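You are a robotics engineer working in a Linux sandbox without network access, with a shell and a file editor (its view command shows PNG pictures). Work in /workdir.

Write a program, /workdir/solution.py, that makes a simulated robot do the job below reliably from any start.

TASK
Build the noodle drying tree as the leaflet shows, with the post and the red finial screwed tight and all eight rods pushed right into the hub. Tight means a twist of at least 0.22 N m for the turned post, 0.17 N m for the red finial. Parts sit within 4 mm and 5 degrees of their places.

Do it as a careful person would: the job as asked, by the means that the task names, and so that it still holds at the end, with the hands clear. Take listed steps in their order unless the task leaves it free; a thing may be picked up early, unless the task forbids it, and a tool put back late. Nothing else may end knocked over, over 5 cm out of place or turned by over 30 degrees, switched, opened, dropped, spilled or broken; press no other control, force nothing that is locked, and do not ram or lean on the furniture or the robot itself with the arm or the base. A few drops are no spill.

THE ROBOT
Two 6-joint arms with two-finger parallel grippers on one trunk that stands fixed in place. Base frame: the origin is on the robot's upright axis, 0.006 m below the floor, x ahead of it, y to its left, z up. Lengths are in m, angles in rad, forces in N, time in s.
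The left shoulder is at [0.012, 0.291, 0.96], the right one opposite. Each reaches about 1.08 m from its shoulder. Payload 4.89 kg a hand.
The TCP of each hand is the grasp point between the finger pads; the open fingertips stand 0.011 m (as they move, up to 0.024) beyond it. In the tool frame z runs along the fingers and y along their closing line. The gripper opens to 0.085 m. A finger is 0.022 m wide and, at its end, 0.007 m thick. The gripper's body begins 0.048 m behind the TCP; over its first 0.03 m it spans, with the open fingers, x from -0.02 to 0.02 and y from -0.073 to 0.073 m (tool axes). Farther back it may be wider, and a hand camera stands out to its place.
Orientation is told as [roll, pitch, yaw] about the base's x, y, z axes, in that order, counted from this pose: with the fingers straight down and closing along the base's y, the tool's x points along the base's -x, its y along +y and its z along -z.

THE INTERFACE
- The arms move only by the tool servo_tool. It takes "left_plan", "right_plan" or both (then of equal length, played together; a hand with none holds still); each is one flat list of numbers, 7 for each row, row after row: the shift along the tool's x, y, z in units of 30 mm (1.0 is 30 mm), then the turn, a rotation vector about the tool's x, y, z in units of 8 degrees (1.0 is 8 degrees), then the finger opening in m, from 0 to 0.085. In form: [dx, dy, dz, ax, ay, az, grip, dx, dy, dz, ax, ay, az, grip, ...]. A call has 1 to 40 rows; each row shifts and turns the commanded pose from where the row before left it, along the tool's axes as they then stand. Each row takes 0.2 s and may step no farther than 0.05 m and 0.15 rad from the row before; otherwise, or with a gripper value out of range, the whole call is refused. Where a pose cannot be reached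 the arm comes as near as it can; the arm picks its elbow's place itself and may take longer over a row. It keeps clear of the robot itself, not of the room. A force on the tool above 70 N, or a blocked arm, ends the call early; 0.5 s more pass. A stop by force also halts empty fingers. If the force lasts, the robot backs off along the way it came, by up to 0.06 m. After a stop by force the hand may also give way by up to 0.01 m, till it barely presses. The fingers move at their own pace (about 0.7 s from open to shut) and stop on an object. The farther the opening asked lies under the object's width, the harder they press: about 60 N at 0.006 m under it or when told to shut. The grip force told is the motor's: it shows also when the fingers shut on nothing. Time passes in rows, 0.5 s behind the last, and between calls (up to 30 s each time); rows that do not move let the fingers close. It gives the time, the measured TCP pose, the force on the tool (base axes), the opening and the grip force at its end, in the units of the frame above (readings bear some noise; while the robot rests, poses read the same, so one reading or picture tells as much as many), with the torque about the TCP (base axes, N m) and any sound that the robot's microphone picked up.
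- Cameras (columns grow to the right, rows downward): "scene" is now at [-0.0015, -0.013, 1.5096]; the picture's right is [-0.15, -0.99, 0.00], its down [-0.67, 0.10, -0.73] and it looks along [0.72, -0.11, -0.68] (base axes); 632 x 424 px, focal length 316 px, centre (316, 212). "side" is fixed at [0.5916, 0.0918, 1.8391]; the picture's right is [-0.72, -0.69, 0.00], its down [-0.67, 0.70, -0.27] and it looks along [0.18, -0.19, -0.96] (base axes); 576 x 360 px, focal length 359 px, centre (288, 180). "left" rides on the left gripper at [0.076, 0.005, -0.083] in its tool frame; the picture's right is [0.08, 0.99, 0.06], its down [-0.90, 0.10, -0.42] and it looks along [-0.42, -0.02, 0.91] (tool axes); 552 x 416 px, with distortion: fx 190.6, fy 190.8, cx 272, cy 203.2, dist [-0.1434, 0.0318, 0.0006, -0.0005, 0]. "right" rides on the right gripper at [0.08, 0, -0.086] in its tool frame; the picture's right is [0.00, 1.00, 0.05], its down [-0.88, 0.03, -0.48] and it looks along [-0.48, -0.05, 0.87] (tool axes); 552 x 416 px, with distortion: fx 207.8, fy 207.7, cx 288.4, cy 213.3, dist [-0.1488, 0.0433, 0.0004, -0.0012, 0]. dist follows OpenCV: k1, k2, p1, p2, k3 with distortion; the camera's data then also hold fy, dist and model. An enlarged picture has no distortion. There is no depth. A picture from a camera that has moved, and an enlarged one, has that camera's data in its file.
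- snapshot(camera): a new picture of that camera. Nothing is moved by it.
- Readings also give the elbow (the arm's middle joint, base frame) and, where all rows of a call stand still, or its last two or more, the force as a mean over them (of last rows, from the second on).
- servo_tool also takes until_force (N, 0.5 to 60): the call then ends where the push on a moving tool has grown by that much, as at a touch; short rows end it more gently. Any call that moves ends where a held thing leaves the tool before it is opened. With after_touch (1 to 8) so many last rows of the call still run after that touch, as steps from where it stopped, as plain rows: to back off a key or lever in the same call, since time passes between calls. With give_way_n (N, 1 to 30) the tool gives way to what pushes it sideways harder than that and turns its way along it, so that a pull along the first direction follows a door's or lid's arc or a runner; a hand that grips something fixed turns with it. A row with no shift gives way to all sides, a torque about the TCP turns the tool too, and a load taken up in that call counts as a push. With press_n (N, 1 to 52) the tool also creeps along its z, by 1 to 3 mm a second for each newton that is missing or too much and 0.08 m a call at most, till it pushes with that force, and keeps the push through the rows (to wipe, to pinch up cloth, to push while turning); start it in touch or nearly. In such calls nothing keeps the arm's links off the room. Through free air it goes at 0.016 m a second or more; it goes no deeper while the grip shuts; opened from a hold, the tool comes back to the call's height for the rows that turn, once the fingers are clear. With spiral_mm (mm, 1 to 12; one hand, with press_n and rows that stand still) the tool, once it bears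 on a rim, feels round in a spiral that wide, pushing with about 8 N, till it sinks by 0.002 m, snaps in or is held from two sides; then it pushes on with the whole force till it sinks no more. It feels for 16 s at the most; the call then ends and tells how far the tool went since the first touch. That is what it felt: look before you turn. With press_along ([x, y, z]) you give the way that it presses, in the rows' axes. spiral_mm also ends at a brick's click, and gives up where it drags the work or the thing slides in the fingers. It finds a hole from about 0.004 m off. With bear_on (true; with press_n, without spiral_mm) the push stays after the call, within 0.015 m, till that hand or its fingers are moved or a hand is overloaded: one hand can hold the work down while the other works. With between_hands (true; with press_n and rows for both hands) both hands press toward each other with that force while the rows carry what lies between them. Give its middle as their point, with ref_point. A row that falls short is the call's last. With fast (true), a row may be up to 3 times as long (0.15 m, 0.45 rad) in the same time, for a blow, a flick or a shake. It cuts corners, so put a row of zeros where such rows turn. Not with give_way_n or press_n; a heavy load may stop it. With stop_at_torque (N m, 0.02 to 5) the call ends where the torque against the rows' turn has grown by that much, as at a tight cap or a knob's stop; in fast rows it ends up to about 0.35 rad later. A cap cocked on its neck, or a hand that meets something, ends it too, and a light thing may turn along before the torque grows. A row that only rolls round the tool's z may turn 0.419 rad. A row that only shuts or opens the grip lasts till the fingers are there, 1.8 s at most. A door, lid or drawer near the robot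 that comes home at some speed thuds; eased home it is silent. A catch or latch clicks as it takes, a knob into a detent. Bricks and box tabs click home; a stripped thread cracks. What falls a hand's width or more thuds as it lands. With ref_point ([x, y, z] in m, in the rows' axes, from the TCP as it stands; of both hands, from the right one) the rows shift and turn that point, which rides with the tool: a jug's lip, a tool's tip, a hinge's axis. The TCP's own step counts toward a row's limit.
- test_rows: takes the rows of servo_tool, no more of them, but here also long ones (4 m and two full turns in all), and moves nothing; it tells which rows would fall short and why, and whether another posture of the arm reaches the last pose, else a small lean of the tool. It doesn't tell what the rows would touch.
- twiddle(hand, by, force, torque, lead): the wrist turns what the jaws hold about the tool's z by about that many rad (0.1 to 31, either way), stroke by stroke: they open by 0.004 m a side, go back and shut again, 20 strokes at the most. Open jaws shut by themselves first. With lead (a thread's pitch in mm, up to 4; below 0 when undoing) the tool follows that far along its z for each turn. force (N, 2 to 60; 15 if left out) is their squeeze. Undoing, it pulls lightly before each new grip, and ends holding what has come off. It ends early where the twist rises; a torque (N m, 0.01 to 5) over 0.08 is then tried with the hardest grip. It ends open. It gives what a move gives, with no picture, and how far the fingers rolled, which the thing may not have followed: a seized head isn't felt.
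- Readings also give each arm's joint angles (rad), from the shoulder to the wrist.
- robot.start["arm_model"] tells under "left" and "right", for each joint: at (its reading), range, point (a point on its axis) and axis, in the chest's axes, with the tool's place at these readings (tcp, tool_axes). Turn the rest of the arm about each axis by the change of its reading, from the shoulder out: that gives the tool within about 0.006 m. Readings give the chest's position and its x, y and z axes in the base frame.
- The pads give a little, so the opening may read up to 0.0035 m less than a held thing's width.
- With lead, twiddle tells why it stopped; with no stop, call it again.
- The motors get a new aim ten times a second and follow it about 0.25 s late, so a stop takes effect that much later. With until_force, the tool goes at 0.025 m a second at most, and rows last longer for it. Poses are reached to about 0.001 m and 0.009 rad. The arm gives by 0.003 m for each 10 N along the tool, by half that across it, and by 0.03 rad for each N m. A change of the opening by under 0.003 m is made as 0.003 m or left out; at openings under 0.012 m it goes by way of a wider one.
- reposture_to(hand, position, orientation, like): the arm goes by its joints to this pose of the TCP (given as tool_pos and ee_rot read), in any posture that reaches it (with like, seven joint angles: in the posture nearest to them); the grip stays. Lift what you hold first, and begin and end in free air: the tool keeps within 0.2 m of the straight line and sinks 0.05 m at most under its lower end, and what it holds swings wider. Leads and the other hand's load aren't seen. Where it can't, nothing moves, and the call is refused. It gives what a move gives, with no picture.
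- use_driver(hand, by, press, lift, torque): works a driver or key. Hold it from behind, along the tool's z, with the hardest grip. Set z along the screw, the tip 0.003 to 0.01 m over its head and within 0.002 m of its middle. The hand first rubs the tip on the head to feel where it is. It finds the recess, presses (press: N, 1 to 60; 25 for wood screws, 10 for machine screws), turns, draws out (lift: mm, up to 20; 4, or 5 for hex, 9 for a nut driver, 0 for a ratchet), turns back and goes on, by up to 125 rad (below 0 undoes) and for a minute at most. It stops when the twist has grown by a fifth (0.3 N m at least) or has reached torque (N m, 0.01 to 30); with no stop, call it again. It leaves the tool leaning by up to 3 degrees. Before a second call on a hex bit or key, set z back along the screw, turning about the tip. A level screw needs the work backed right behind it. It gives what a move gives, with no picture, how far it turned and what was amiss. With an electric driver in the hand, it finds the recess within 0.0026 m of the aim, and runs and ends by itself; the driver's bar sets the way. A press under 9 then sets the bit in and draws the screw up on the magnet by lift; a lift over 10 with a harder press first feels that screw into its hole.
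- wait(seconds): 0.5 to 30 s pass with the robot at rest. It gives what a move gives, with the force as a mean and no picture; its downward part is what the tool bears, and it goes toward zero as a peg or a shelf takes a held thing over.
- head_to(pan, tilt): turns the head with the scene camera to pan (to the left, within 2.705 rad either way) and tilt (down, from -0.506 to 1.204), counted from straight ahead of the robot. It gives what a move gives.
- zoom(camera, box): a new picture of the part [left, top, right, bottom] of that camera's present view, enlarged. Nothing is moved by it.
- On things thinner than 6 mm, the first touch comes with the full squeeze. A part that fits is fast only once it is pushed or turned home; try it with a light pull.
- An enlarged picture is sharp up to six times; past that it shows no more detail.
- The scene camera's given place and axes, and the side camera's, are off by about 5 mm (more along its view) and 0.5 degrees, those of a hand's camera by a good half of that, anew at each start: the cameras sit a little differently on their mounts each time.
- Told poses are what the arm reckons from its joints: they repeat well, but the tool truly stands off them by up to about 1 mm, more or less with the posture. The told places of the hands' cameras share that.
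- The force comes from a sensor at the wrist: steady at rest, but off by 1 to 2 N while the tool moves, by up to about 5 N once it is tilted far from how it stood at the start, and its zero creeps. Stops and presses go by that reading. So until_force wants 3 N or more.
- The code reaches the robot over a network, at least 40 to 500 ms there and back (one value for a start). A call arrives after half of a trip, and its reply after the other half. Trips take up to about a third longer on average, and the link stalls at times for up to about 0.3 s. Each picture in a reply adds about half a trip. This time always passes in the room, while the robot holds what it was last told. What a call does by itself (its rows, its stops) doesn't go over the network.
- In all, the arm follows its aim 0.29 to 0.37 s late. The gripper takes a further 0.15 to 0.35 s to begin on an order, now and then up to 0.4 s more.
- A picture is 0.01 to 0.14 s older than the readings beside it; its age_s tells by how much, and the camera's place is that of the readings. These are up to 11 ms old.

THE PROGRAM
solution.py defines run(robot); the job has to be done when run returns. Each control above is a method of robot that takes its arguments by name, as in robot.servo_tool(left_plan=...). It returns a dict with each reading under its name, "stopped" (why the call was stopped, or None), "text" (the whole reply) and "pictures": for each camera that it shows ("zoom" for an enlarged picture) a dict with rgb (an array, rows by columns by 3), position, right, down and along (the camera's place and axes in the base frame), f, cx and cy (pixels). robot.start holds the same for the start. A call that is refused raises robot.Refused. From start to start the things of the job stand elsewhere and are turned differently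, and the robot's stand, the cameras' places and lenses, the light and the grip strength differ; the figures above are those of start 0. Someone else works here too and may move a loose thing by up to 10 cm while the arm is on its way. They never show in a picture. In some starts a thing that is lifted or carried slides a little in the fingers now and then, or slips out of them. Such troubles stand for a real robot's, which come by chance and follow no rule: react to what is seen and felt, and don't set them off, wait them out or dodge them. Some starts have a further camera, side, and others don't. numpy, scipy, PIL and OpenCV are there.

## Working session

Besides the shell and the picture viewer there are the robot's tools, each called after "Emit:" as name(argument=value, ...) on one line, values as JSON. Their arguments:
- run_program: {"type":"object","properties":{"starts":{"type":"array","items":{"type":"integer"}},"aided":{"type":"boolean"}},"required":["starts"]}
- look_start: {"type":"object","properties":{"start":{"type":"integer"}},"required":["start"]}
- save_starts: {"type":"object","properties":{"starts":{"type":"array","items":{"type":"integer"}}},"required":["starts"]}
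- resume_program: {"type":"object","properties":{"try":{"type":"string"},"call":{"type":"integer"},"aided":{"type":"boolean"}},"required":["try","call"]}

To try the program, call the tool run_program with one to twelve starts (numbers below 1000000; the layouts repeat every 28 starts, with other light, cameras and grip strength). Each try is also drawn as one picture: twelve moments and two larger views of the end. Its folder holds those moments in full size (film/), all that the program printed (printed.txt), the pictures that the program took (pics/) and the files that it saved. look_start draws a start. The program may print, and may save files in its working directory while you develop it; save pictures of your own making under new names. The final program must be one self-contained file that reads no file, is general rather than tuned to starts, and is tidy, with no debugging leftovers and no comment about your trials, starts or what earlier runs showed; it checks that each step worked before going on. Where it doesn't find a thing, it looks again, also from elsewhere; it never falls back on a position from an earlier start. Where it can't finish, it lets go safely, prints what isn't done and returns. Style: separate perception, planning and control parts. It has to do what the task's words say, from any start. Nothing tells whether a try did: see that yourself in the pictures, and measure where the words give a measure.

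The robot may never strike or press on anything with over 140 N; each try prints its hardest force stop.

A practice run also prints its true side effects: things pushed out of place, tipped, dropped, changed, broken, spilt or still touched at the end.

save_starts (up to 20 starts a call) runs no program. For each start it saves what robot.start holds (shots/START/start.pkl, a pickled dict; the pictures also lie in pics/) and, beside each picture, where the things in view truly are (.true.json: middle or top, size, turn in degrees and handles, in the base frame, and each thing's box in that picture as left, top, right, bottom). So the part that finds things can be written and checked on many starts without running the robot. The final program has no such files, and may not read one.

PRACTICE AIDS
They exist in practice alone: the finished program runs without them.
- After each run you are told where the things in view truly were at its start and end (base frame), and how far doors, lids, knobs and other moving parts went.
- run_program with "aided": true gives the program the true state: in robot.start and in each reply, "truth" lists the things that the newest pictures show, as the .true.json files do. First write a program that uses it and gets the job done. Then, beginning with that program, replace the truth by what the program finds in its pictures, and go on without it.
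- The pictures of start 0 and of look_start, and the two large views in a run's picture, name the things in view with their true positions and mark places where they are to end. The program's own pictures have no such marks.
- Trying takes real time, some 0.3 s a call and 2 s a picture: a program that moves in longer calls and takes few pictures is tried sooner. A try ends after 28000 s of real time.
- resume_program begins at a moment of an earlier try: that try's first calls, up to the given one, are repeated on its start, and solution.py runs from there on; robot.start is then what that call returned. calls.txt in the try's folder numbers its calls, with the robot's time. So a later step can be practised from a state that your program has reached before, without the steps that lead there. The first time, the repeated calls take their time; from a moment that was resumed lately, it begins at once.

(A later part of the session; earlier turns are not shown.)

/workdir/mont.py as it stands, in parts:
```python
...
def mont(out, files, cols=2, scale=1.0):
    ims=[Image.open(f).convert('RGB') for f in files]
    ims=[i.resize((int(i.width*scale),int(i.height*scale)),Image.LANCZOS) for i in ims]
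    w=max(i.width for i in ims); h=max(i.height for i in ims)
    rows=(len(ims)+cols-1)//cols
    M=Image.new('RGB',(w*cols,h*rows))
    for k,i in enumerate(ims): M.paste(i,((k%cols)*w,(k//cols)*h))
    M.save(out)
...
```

Emit:
run_program(starts=[28,29,31,33,7,36,39,41,42,43,45,47], aided=true)

```text
start 28: the program ran to its end; ended at 56 s after 35 calls; force stops 0; side effects: none; picture: runs/013_start28/film.png
truly, at the start (base frame, m): marble foot middle [0.792, -0.066, 0.76], turned 105.0 degrees; eight-sided hub middle [0.978, -0.266, 0.767], turned -57.0 degrees; drying rod middle [0.921, 0.318, 0.769], turned 101.0 degrees; drying rod middle [0.929, 0.277, 0.769], turned 101.0 degrees; drying rod middle [0.937, 0.235, 0.769], turned 101.0 degrees; drying rod middle [0.944, 0.194, 0.769], turned 101.0 degrees; drying rod middle [0.779, -0.415, 0.769], turned 103.0 degrees; drying rod middle [0.788, -0.455, 0.769], turned 103.0 degrees; drying rod middle [0.795, -0.477, 0.769], turned 103.0 degrees; drying rod middle [0.807, -0.535, 0.769], turned 103.0 degrees; turned post middle [1.067, 0.089, 0.764], turned -145.0 degrees; red finial middle [0.792, -0.237, 0.76], turned -178.0 degrees; rod rest middle [0.793, -0.474, 0.758], turned -77.0 degrees; tonic water can middle [0.76, -0.741, 0.804], turned 115.0 degrees
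truly, at the end (base frame, m): marble foot middle [0.792, -0.066, 0.76], turned 105.0 degrees; eight-sided hub middle [0.978, -0.266, 0.767], turned -57.0 degrees; drying rod middle [0.921, 0.318, 0.769], turned 101.0 degrees; drying rod middle [0.929, 0.277, 0.769], turned 101.0 degrees; drying rod middle [0.937, 0.235, 0.769], turned 101.0 degrees; drying rod middle [0.944, 0.194, 0.769], turned 101.0 degrees; drying rod middle [0.779, -0.415, 0.769], turned 103.0 degrees; drying rod middle [0.788, -0.455, 0.769], turned 103.0 degrees; drying rod middle [0.795, -0.477, 0.769], turned 103.0 degrees; drying rod middle [0.807, -0.535, 0.769], turned 103.0 degrees; turned post middle [1.067, 0.089, 0.764], turned -145.0 degrees; red finial middle [0.792, -0.237, 0.76], turned -178.0 degrees

start 29: the program ran to its end; ended at 63 s after 35 calls; force stops 0; side effects: none; picture: runs/013_start29/film.png
truly, at the start (base frame, m): marble foot middle [0.706, 0.196, 0.755], turned 71.0 degrees; eight-sided hub middle [0.916, -0.033, 0.762], turned 154.0 degrees; drying rod middle [0.867, 0.487, 0.764], turned 121.0 degrees; drying rod middle [0.889, 0.45, 0.764], turned 121.0 degrees; drying rod middle [0.91, 0.415, 0.764], turned 121.0 degrees; drying rod middle [0.932, 0.378, 0.764], turned -59.0 degrees; drying rod middle [0.758, -0.226, 0.764], turned 78.0 degrees; drying rod middle [0.749, -0.268, 0.764], turned 78.0 degrees; drying rod middle [0.741, -0.308, 0.764], turned 78.0 degrees; drying rod middle [0.732, -0.35, 0.764], turned 78.0 degrees; turned post middle [0.97, 0.189, 0.758], turned 121.0 degrees; red finial middle [0.817, 0.015, 0.755], turned 125.0 degrees; post block middle [0.899, 0.255, 0.752], turned 94.0 degrees;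 rod rest middle [0.745, -0.288, 0.753], turned -102.0 degrees; rod rest middle [0.899, 0.433, 0.753], turned -59.0 degrees
truly, at the end (base frame, m): marble foot middle [0.706, 0.196, 0.755], turned 71.0 degrees; eight-sided hub middle [0.916, -0.033, 0.762], turned 154.0 degrees; drying rod middle [0.867, 0.487, 0.764], turned 121.0 degrees; drying rod middle [0.889, 0.45, 0.764], turned 121.0 degrees; drying rod middle [0.91, 0.415, 0.764], turned 121.0 degrees; drying rod middle [0.932, 0.378, 0.764], turned -59.0 degrees; drying rod middle [0.758, -0.226, 0.764], turned 78.0 degrees; drying rod middle [0.749, -0.268, 0.764], turned 78.0 degrees; drying rod middle [0.741, -0.308, 0.764], turned 78.0 degrees; drying rod middle [0.732, -0.35, 0.764], turned 78.0 degrees; turned post middle [0.97, 0.189, 0.758], turned 121.0 degrees; red finial middle [0.817, 0.015, 0.755], turned 125.0 degrees

start 31: the program ran to its end; ended at 49 s after 35 calls; force stops 0; side effects: none; picture: runs/013_start31/film.png
truly, at the start (base frame, m): marble foot middle [0.828, 0.031, 0.752], turned -110.0 degrees; eight-sided hub middle [0.882, -0.15, 0.759], turned -89.0 degrees; drying rod middle [0.768, 0.38, 0.761], turned 119.0 degrees; drying rod middle [0.789, 0.342, 0.761], turned 119.0 degrees; drying rod middle [0.81, 0.304, 0.761], turned 119.0 degrees; drying rod middle [0.831, 0.266, 0.761], turned -61.0 degrees; drying rod middle [0.712, -0.25, 0.761], turned 106.0 degrees; drying rod middle [0.724, -0.291, 0.761], turned 106.0 degrees; drying rod middle [0.736, -0.333, 0.761], turned 106.0 degrees; drying rod middle [0.748, -0.375, 0.761], turned 106.0 degrees; turned post middle [1.037, 0.277, 0.756], turned 123.0 degrees; red finial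 middle [0.795, -0.179, 0.752], turned 19.0 degrees; rod rest middle [0.73, -0.311, 0.749], turned -74.0 degrees; rod rest middle [0.799, 0.324, 0.749], turned -61.0 degrees
truly, at the end (base frame, m): marble foot middle [0.828, 0.031, 0.752], turned -110.0 degrees; eight-sided hub middle [0.882, -0.15, 0.759], turned -89.0 degrees; drying rod middle [0.768, 0.38, 0.761], turned 119.0 degrees; drying rod middle [0.789, 0.342, 0.761], turned 119.0 degrees; drying rod middle [0.81, 0.304, 0.761], turned 119.0 degrees; drying rod middle [0.831, 0.266, 0.761], turned -61.0 degrees; drying rod middle [0.712, -0.25, 0.761], turned 106.0 degrees; drying rod middle [0.724, -0.291, 0.761], turned 106.0 degrees; drying rod middle [0.736, -0.333, 0.761], turned 106.0 degrees; drying rod middle [0.748, -0.375, 0.761], turned 106.0 degrees; turned post middle [1.037, 0.277, 0.756], turned 123.0 degrees; red finial middle [0.795, -0.179, 0.752], turned 19.0 degrees

start 33: the program ran to its end; ended at 60 s after 35 calls; force stops 0; side effects: none; picture: runs/013_start33/film.png
truly, at the start (base frame, m): marble foot middle [0.803, 0.069, 0.756], turned 174.0 degrees; eight-sided hub middle [0.956, -0.112, 0.762], turned 140.0 degrees; drying rod middle [0.985, 0.424, 0.764], turned 60.0 degrees; drying rod middle [0.964, 0.388, 0.764], turned 60.0 degrees; drying rod middle [0.945, 0.355, 0.764], turned 60.0 degrees; drying rod middle [0.924, 0.317, 0.764], turned 60.0 degrees; drying rod middle [0.938, -0.251, 0.764], turned -78.0 degrees; drying rod middle [0.946, -0.291, 0.764], turned 102.0 degrees; drying rod middle [0.954, -0.329, 0.764], turned 102.0 degrees; drying rod middle [0.963, -0.371, 0.764], turned 102.0 degrees; turned post middle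 [1.027, 0.101, 0.759], turned 46.0 degrees; red finial middle [0.837, -0.125, 0.756], turned -67.0 degrees; rod rest middle [0.95, -0.31, 0.754], turned -78.0 degrees; post block middle [0.947, 0.142, 0.779], turned -87.0 degrees
truly, at the end (base frame, m): marble foot middle [0.803, 0.069, 0.756], turned 174.0 degrees; eight-sided hub middle [0.956, -0.112, 0.762], turned 140.0 degrees; drying rod middle [0.985, 0.424, 0.764], turned 60.0 degrees; drying rod middle [0.964, 0.388, 0.764], turned 60.0 degrees; drying rod middle [0.945, 0.355, 0.764], turned 60.0 degrees; drying rod middle [0.924, 0.317, 0.764], turned 60.0 degrees; drying rod middle [0.938, -0.251, 0.764], turned -78.0 degrees; drying rod middle [0.946, -0.291, 0.764], turned 102.0 degrees; drying rod middle [0.954, -0.329, 0.764], turned 102.0 degrees; drying rod middle [0.963, -0.371, 0.764], turned 102.0 degrees; turned post middle [1.027, 0.101, 0.759], turned 46.0 degrees; red finial middle [0.837, -0.125, 0.756], turned -67.0 degrees

start 7: the program ran to its end; ended at 60 s after 35 calls; force stops 0; side effects: none; picture: runs/013_start7/film.png
truly, at the start (base frame, m): marble foot middle [0.735, 0.192, 0.747], turned -83.0 degrees; eight-sided hub middle [0.9, -0.022, 0.754], turned 36.0 degrees; drying rod middle [0.731, 0.472, 0.756], turned 54.0 degrees; drying rod middle [0.707, 0.439, 0.756], turned 54.0 degrees; drying rod middle [0.68, 0.401, 0.756], turned 54.0 degrees; drying rod middle [0.656, 0.368, 0.756], turned 54.0 degrees; drying rod middle [0.731, -0.122, 0.756], turned -86.0 degrees; drying rod middle [0.733, -0.166, 0.756], turned 94.0 degrees; drying rod middle [0.736, -0.209, 0.756], turned 94.0 degrees; drying rod middle [0.739, -0.253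, 0.756], turned -86.0 degrees; turned post middle [0.91, 0.481, 0.751], turned 110.0 degrees; red finial middle [0.745, 0.062, 0.747], turned 67.0 degrees; rod rest middle [0.734, -0.186, 0.745], turned -86.0 degrees; rod rest middle [0.694, 0.42, 0.745], turned -126.0 degrees; chick peas tin middle [0.545, 0.607, 0.786], turned 25.0 degrees; post block middle [0.864, 0.394, 0.744], turned -22.0 degrees
truly, at the end (base frame, m): marble foot middle [0.735, 0.192, 0.747], turned -83.0 degrees; eight-sided hub middle [0.9, -0.022, 0.754], turned 36.0 degrees; drying rod middle [0.731, 0.472, 0.756], turned 54.0 degrees; drying rod middle [0.707, 0.439, 0.756], turned 54.0 degrees; drying rod middle [0.68, 0.401, 0.756], turned 54.0 degrees; drying rod middle [0.656, 0.368, 0.756], turned 54.0 degrees; drying rod middle [0.731, -0.122, 0.756], turned -86.0 degrees; drying rod middle [0.733, -0.166, 0.756], turned 94.0 degrees; drying rod middle [0.736, -0.209, 0.756], turned 94.0 degrees; drying rod middle [0.739, -0.253, 0.756], turned -86.0 degrees; turned post middle [0.91, 0.481, 0.751], turned 110.0 degrees; red finial middle [0.745, 0.062, 0.747], turned 67.0 degrees

start 36: the program ran to its end; ended at 57 s after 35 calls; force stops 0; side effects: none; picture: runs/013_start36/film.png
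truly, at the start (base frame, m): marble foot middle [0.864, 0.052, 0.75], turned -84.0 degrees; eight-sided hub middle [1.045, -0.028, 0.758], turned -123.0 degrees; drying rod middle [0.82, 0.466, 0.76], turned 52.0 degrees; drying rod middle [0.792, 0.43, 0.76], turned 52.0 degrees; drying rod middle [0.763, 0.393, 0.76], turned 52.0 degrees; drying rod middle [0.736, 0.358, 0.76], turned 52.0 degrees; drying rod middle [0.936, -0.232, 0.76], turned 74.0 degrees; drying rod middle [0.923, -0.276, 0.76], turned 74.0 degrees; drying rod middle [0.911, -0.319, 0.76], turned 74.0 degrees; drying rod middle [0.898, -0.365, 0.76], turned 74.0 degrees; turned post middle [1.071, 0.25, 0.754], turned -91.0 degrees; red finial middle [0.961, -0.092, 0.75], turned 168.0 degrees; rod rest middle [0.778, 0.412, 0.748], turned -128.0 degrees; post block middle [0.972, 0.26, 0.747], turned -80.0 degrees; tonic water can middle [0.779, -0.523, 0.792], turned -152.0 degrees
truly, at the end (base frame, m): marble foot middle [0.864, 0.052, 0.75], turned -84.0 degrees; eight-sided hub middle [1.045, -0.028, 0.758], turned -123.0 degrees; drying rod middle [0.82, 0.466, 0.76], turned 52.0 degrees; drying rod middle [0.792, 0.43, 0.76], turned 52.0 degrees; drying rod middle [0.763, 0.393, 0.76], turned 52.0 degrees; drying rod middle [0.736, 0.358, 0.76], turned 52.0 degrees; drying rod middle [0.936, -0.232, 0.76], turned 74.0 degrees; drying rod middle [0.923, -0.276, 0.76], turned 74.0 degrees; drying rod middle [0.911, -0.319, 0.76], turned 74.0 degrees; drying rod middle [0.898, -0.365, 0.76], turned 74.0 degrees; turned post middle [1.071, 0.25, 0.754], turned -91.0 degrees; red finial middle [0.961, -0.092, 0.75], turned 168.0 degrees

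start 39: the program ran to its end; ended at 53 s after 35 calls; force stops 0; side effects: none; picture: runs/013_start39/film.png
truly, at the start (base frame, m): marble foot middle [0.914, -0.233, 0.761], turned -115.0 degrees; eight-sided hub middle [0.945, -0.395, 0.769], turned -59.0 degrees; drying rod middle [0.922, 0.204, 0.77], turned 74.0 degrees; drying rod middle [0.91, 0.161, 0.77], turned 74.0 degrees; drying rod middle [0.898, 0.121, 0.77], turned 74.0 degrees; drying rod middle [0.885, 0.076, 0.77], turned 74.0 degrees; drying rod middle [0.77, -0.524, 0.77], turned 65.0 degrees; drying rod middle [0.752, -0.564, 0.77], turned 65.0 degrees; drying rod middle [0.733, -0.605, 0.77], turned 65.0 degrees; drying rod middle [0.715, -0.645, 0.77], turned -115.0 degrees; turned post middle [1.05, -0.083, 0.765], turned 80.0 degrees; red finial middle [0.736, -0.24, 0.761], turned -90.0 degrees; tonic water can middle [0.599, -0.432, 0.804], turned -39.0 degrees; rod rest middle [0.743, -0.583, 0.759], turned -115.0 degrees; rod rest middle [0.904, 0.141, 0.759], turned -106.0 degrees; post block middle [0.951, -0.037, 0.787], turned -61.0 degrees
truly, at the end (base frame, m): marble foot middle [0.914, -0.233, 0.761], turned -115.0 degrees; eight-sided hub middle [0.945, -0.395, 0.769], turned -59.0 degrees; drying rod middle [0.922, 0.204, 0.77], turned 74.0 degrees; drying rod middle [0.91, 0.161, 0.77], turned 74.0 degrees; drying rod middle [0.898, 0.121, 0.77], turned 74.0 degrees; drying rod middle [0.885, 0.076, 0.77], turned 74.0 degrees; drying rod middle [0.77, -0.524, 0.77], turned 65.0 degrees; drying rod middle [0.752, -0.564, 0.77], turned 65.0 degrees; drying rod middle [0.733, -0.605, 0.77], turned 65.0 degrees; drying rod middle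 [0.715, -0.645, 0.77], turned -115.0 degrees; turned post middle [1.05, -0.083, 0.765], turned 80.0 degrees; red finial middle [0.736, -0.24, 0.761], turned -90.0 degrees; tonic water can middle [0.599, -0.432, 0.804], turned -39.0 degrees

start 41: the program ran to its end; ended at 66 s after 35 calls; force stops 0; side effects: none; picture: runs/013_start41/film.png
truly, at the start (base frame, m): marble foot middle [0.859, 0.288, 0.762], turned 114.0 degrees; eight-sided hub middle [0.947, 0.043, 0.77], turned -151.0 degrees; drying rod middle [0.753, 0.708, 0.772], turned 68.0 degrees; drying rod middle [0.736, 0.666, 0.772], turned 68.0 degrees; drying rod middle [0.718, 0.624, 0.772], turned 68.0 degrees; drying rod middle [0.702, 0.584, 0.772], turned 68.0 degrees; drying rod middle [0.728, 0.03, 0.772], turned 93.0 degrees; drying rod middle [0.73, -0.015, 0.772], turned 93.0 degrees; drying rod middle [0.732, -0.058, 0.772], turned 93.0 degrees; drying rod middle [0.735, -0.106, 0.772], turned -87.0 degrees; turned post middle [0.886, 0.434, 0.766], turned -152.0 degrees; red finial middle [0.819, 0.134, 0.762], turned -43.0 degrees; post block middle [0.816, 0.478, 0.759], turned -58.0 degrees; rod rest middle [0.727, 0.646, 0.76], turned -112.0 degrees; table salt box middle [0.654, 0.171, 0.807], turned 41.0 degrees; rod rest middle [0.731, -0.037, 0.76], turned -87.0 degrees
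truly, at the end (base frame, m): marble foot middle [0.859, 0.288, 0.762], turned 114.0 degrees; eight-sided hub middle [0.947, 0.043, 0.77], turned -151.0 degrees; drying rod middle [0.753, 0.708, 0.772], turned 68.0 degrees; drying rod middle [0.736, 0.666, 0.772], turned 68.0 degrees; drying rod middle [0.718, 0.624, 0.772], turned 68.0 degrees; drying rod middle [0.702, 0.584, 0.772], turned 68.0 degrees; drying rod middle [0.728, 0.03, 0.772], turned 93.0 degrees; drying rod middle [0.73, -0.015, 0.772], turned 93.0 degrees; drying rod middle [0.732, -0.058, 0.772], turned 93.0 degrees; drying rod middle [0.735, -0.106, 0.772], turned -87.0 degrees; turned post middle [0.886, 0.434, 0.766], turned -152.0 degrees; red finial middle [0.819, 0.134, 0.762], turned -43.0 degrees

start 42: the program ran to its end; ended at 50 s after 35 calls; force stops 0; side effects: none; picture: runs/013_start42/film.png
truly, at the start (base frame, m): 
truly, at the end (base frame, m): marble foot middle [0.821, -0.041, 0.764], turned -109.0 degrees; eight-sided hub middle [0.767, -0.193, 0.771], turned -103.0 degrees; drying rod middle [0.764, 0.404, 0.773], turned 81.0 degrees; drying rod middle [0.758, 0.362, 0.773], turned 81.0 degrees; drying rod middle [0.751, 0.321, 0.773], turned 81.0 degrees; drying rod middle [0.745, 0.279, 0.773], turned 81.0 degrees; drying rod middle [0.643, -0.302, 0.773], turned 99.0 degrees; drying rod middle [0.649, -0.343, 0.773], turned 99.0 degrees; drying rod middle [0.656, -0.385, 0.773], turned 99.0 degrees; drying rod middle [0.662, -0.426, 0.773], turned 99.0 degrees; turned post middle [0.818, 0.126, 0.768], turned 175.0 degrees; red finial middle [0.612, -0.158, 0.764], turned -147.0 degrees

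start 43: the program ran to its end; ended at 61 s after 35 calls; force stops 0; side effects: none; picture: runs/013_start43/film.png
truly, at the start (base frame, m): marble foot middle [0.802, 0.225, 0.751], turned -59.0 degrees; eight-sided hub middle [0.914, 0.032, 0.758], turned -160.0 degrees; drying rod middle [0.646, 0.562, 0.76], turned 97.0 degrees; drying rod middle [0.659, 0.498, 0.76], turned 97.0 degrees; drying rod middle [0.665, 0.453, 0.76], turned 97.0 degrees; drying rod middle [0.671, 0.408, 0.76], turned 97.0 degrees; drying rod middle [0.889, -0.089, 0.76], turned 82.0 degrees; drying rod middle [0.882, -0.134, 0.76], turned 82.0 degrees; drying rod middle [0.876, -0.179, 0.76], turned 82.0 degrees; drying rod middle [0.87, -0.224, 0.76], turned 82.0 degrees; turned post middle [0.968, 0.401, 0.755], turned 107.0 degrees; red finial middle [0.806, 0.028, 0.751], turned -44.0 degrees; rod rest middle [0.662, 0.477, 0.748], turned -83.0 degrees; post block middle [0.868, 0.42, 0.748], turned -75.0 degrees; plum tomatoes tin middle [0.849, 0.559, 0.789], turned -93.0 degrees
truly, at the end (base frame, m): marble foot middle [0.802, 0.225, 0.751], turned -59.0 degrees; eight-sided hub middle [0.914, 0.032, 0.758], turned -160.0 degrees; drying rod middle [0.646, 0.562, 0.76], turned 97.0 degrees; drying rod middle [0.659, 0.498, 0.76], turned 97.0 degrees; drying rod middle [0.665, 0.453, 0.76], turned 97.0 degrees; drying rod middle [0.671, 0.408, 0.76], turned 97.0 degrees; drying rod middle [0.889, -0.089, 0.76], turned 82.0 degrees; drying rod middle [0.882, -0.134, 0.76], turned 82.0 degrees; drying rod middle [0.876, -0.179, 0.76], turned 82.0 degrees; drying rod middle [0.87, -0.224, 0.76], turned 82.0 degrees; turned post middle [0.968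, 0.401, 0.755], turned 107.0 degrees; red finial middle [0.806, 0.028, 0.751], turned -44.0 degrees

start 45: the program ran to its end; ended at 60 s after 35 calls; force stops 0; side effects: none; picture: runs/013_start45/film.png
truly, at the start (base frame, m): marble foot middle [0.76, 0.262, 0.754], turned 16.0 degrees; eight-sided hub middle [0.95, 0.092, 0.761], turned 63.0 degrees; drying rod middle [0.777, 0.623, 0.763], turned 91.0 degrees; drying rod middle [0.778, 0.578, 0.763], turned 91.0 degrees; drying rod middle [0.779, 0.533, 0.763], turned 91.0 degrees; drying rod middle [0.779, 0.488, 0.763], turned 91.0 degrees; drying rod middle [0.714, -0.13, 0.763], turned 91.0 degrees; drying rod middle [0.73, -0.157, 0.763], turned 91.0 degrees; drying rod middle [0.731, -0.202, 0.763], turned 91.0 degrees; drying rod middle [0.731, -0.247, 0.763], turned 91.0 degrees; turned post middle [0.938, 0.271, 0.758], turned 39.0 degrees; red finial middle [0.788, 0.11, 0.754], turned -74.0 degrees; rod rest middle [0.778, 0.557, 0.752], turned -89.0 degrees; rod rest middle [0.73, -0.178, 0.752], turned -89.0 degrees; potato masher middle [0.951, 0.53, 0.873], turned -164.0 degrees; post block middle [0.933, 0.37, 0.751], turned -89.0 degrees
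truly, at the end (base frame, m): marble foot middle [0.76, 0.262, 0.754], turned 16.0 degrees; eight-sided hub middle [0.95, 0.092, 0.761], turned 63.0 degrees; drying rod middle [0.777, 0.623, 0.763], turned 91.0 degrees; drying rod middle [0.778, 0.578, 0.763], turned 91.0 degrees; drying rod middle [0.779, 0.533, 0.763], turned 91.0 degrees; drying rod middle [0.779, 0.488, 0.763], turned 91.0 degrees; drying rod middle [0.714, -0.13, 0.763], turned 91.0 degrees; drying rod middle [0.73, -0.157, 0.763], turned 91.0 degrees; drying rod middle [0.731, -0.202, 0.763], turned 91.0 degrees; drying rod middle [0.731, -0.247, 0.763], turned 91.0 degrees; turned post middle [0.938, 0.271, 0.758], turned 39.0 degrees; red finial middle [0.788, 0.11, 0.754], turned -74.0 degrees

start 47: the program ran to its end; ended at 65 s after 35 calls; force stops 0; side effects: none; picture: runs/013_start47/film.png
truly, at the start (base frame, m): marble foot middle [0.818, 0.103, 0.752], turned -4.0 degrees; eight-sided hub middle [0.96, -0.063, 0.759], turned -33.0 degrees; drying rod middle [0.802, 0.47, 0.761], turned 71.0 degrees; drying rod middle [0.787, 0.425, 0.761], turned 71.0 degrees; drying rod middle [0.771, 0.381, 0.761], turned 71.0 degrees; drying rod middle [0.756, 0.336, 0.761], turned 71.0 degrees; drying rod middle [0.797, -0.189, 0.761], turned 115.0 degrees; drying rod middle [0.817, -0.232, 0.761], turned 115.0 degrees; drying rod middle [0.836, -0.275, 0.761], turned 115.0 degrees; drying rod middle [0.856, -0.318, 0.761], turned 115.0 degrees; turned post middle [0.979, 0.173, 0.756], turned -111.0 degrees; red finial middle [0.795, -0.117, 0.752], turned 119.0 degrees; rod rest middle [0.826, -0.253, 0.749], turned -65.0 degrees; rod rest middle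 [0.779, 0.404, 0.749], turned -109.0 degrees
truly, at the end (base frame, m): marble foot middle [0.818, 0.103, 0.752], turned -4.0 degrees; eight-sided hub middle [0.96, -0.063, 0.759], turned -33.0 degrees; drying rod middle [0.802, 0.47, 0.761], turned 71.0 degrees; drying rod middle [0.787, 0.425, 0.761], turned 71.0 degrees; drying rod middle [0.771, 0.381, 0.761], turned 71.0 degrees; drying rod middle [0.756, 0.336, 0.761], turned 71.0 degrees; drying rod middle [0.797, -0.189, 0.761], turned 115.0 degrees; drying rod middle [0.817, -0.232, 0.761], turned 115.0 degrees; drying rod middle [0.836, -0.275, 0.761], turned 115.0 degrees; drying rod middle [0.856, -0.318, 0.761], turned 115.0 degrees; turned post middle [0.979, 0.173, 0.756], turned -111.0 degrees; red finial middle [0.795, -0.117, 0.752], turned 119.0 degrees
```

```bash
cd /workdir; ls runs; D=$(ls -d runs/* | tail -1); ls $D $D/pics | grep -v json | tr '\n' ' '
```

```text
002_start0
003_start16
004_start16
005_start16
006_start16
007_start16
008_start16
009_start16
010_start16
011_start16
012_start16
013_start28
013_start29
013_start31
013_start33
013_start36
013_start39
013_start41
013_start42
013_start43
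013_start45
013_start47
013_start7
runs/013_start7: calls.txt film film.png log.pkl pics printed.txt solution.py  runs/013_start7/pics: 000_left.png 000_right.png 000_scene.png 000_side.png 006_scene.png 007_zoom.png 008_zoom.png 009_zoom.png 010_side.png 012_left.png 013_zoom.png 016_left.png 018_zoom.png 019_zoom.png 020_zoom.png 021_zoom.png 024_left.png 025_zoom.png 029_right.png 030_zoom.png 033_right.png 034_zoom.png 035_zoom.png 036_zoom.png 037_zoom.png 040_right.png 041_zoom.png 
```

```bash
cd /workdir
cat > dev/data.py <<'EOF'
import glob,json,pickle,numpy as np
from PIL import Image
STARTS=[28,29,31,33,7,36,39,41,42,43,45,47]
def pic(f):
    p=json.load(open(f[:-3]+'json')); p['rgb']=np.array(Image.open(f).convert('RGB')); p['file']=f; return p
def survey(s):
    D=f'runs/013_start{s}'; F=[f for f in sorted(glob.glob(D+'/pics/*.png')) if '/000_' not in f and 'side' not in f]
    names=['scene','t0','t1','t2']+[h+'_'+n for h in('left','right') for n in('s0','i0','s1','i1','p0','p1','foot','s2','i2')]
    d={n:pic(f) for n,f in zip(names,F)}; d.update(pickle.load(open(D+'/log.pkl','rb')))
    return d
EOF
python3 - <<'EOF'
import sys; sys.path[:0]=['dev','.']
from data import *; from mont import mont
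S=[survey(s) for s in STARTS]
mont('tmp/a.png',[d['scene']['file'] for d in S],3,0.8)
mont('tmp/b.png',[d[k]['file'] for d in S[:6] for k in('left_p0','left_p1','right_p0','right_p1')],6,0.5)
EOF
```

```text
(no output)
```

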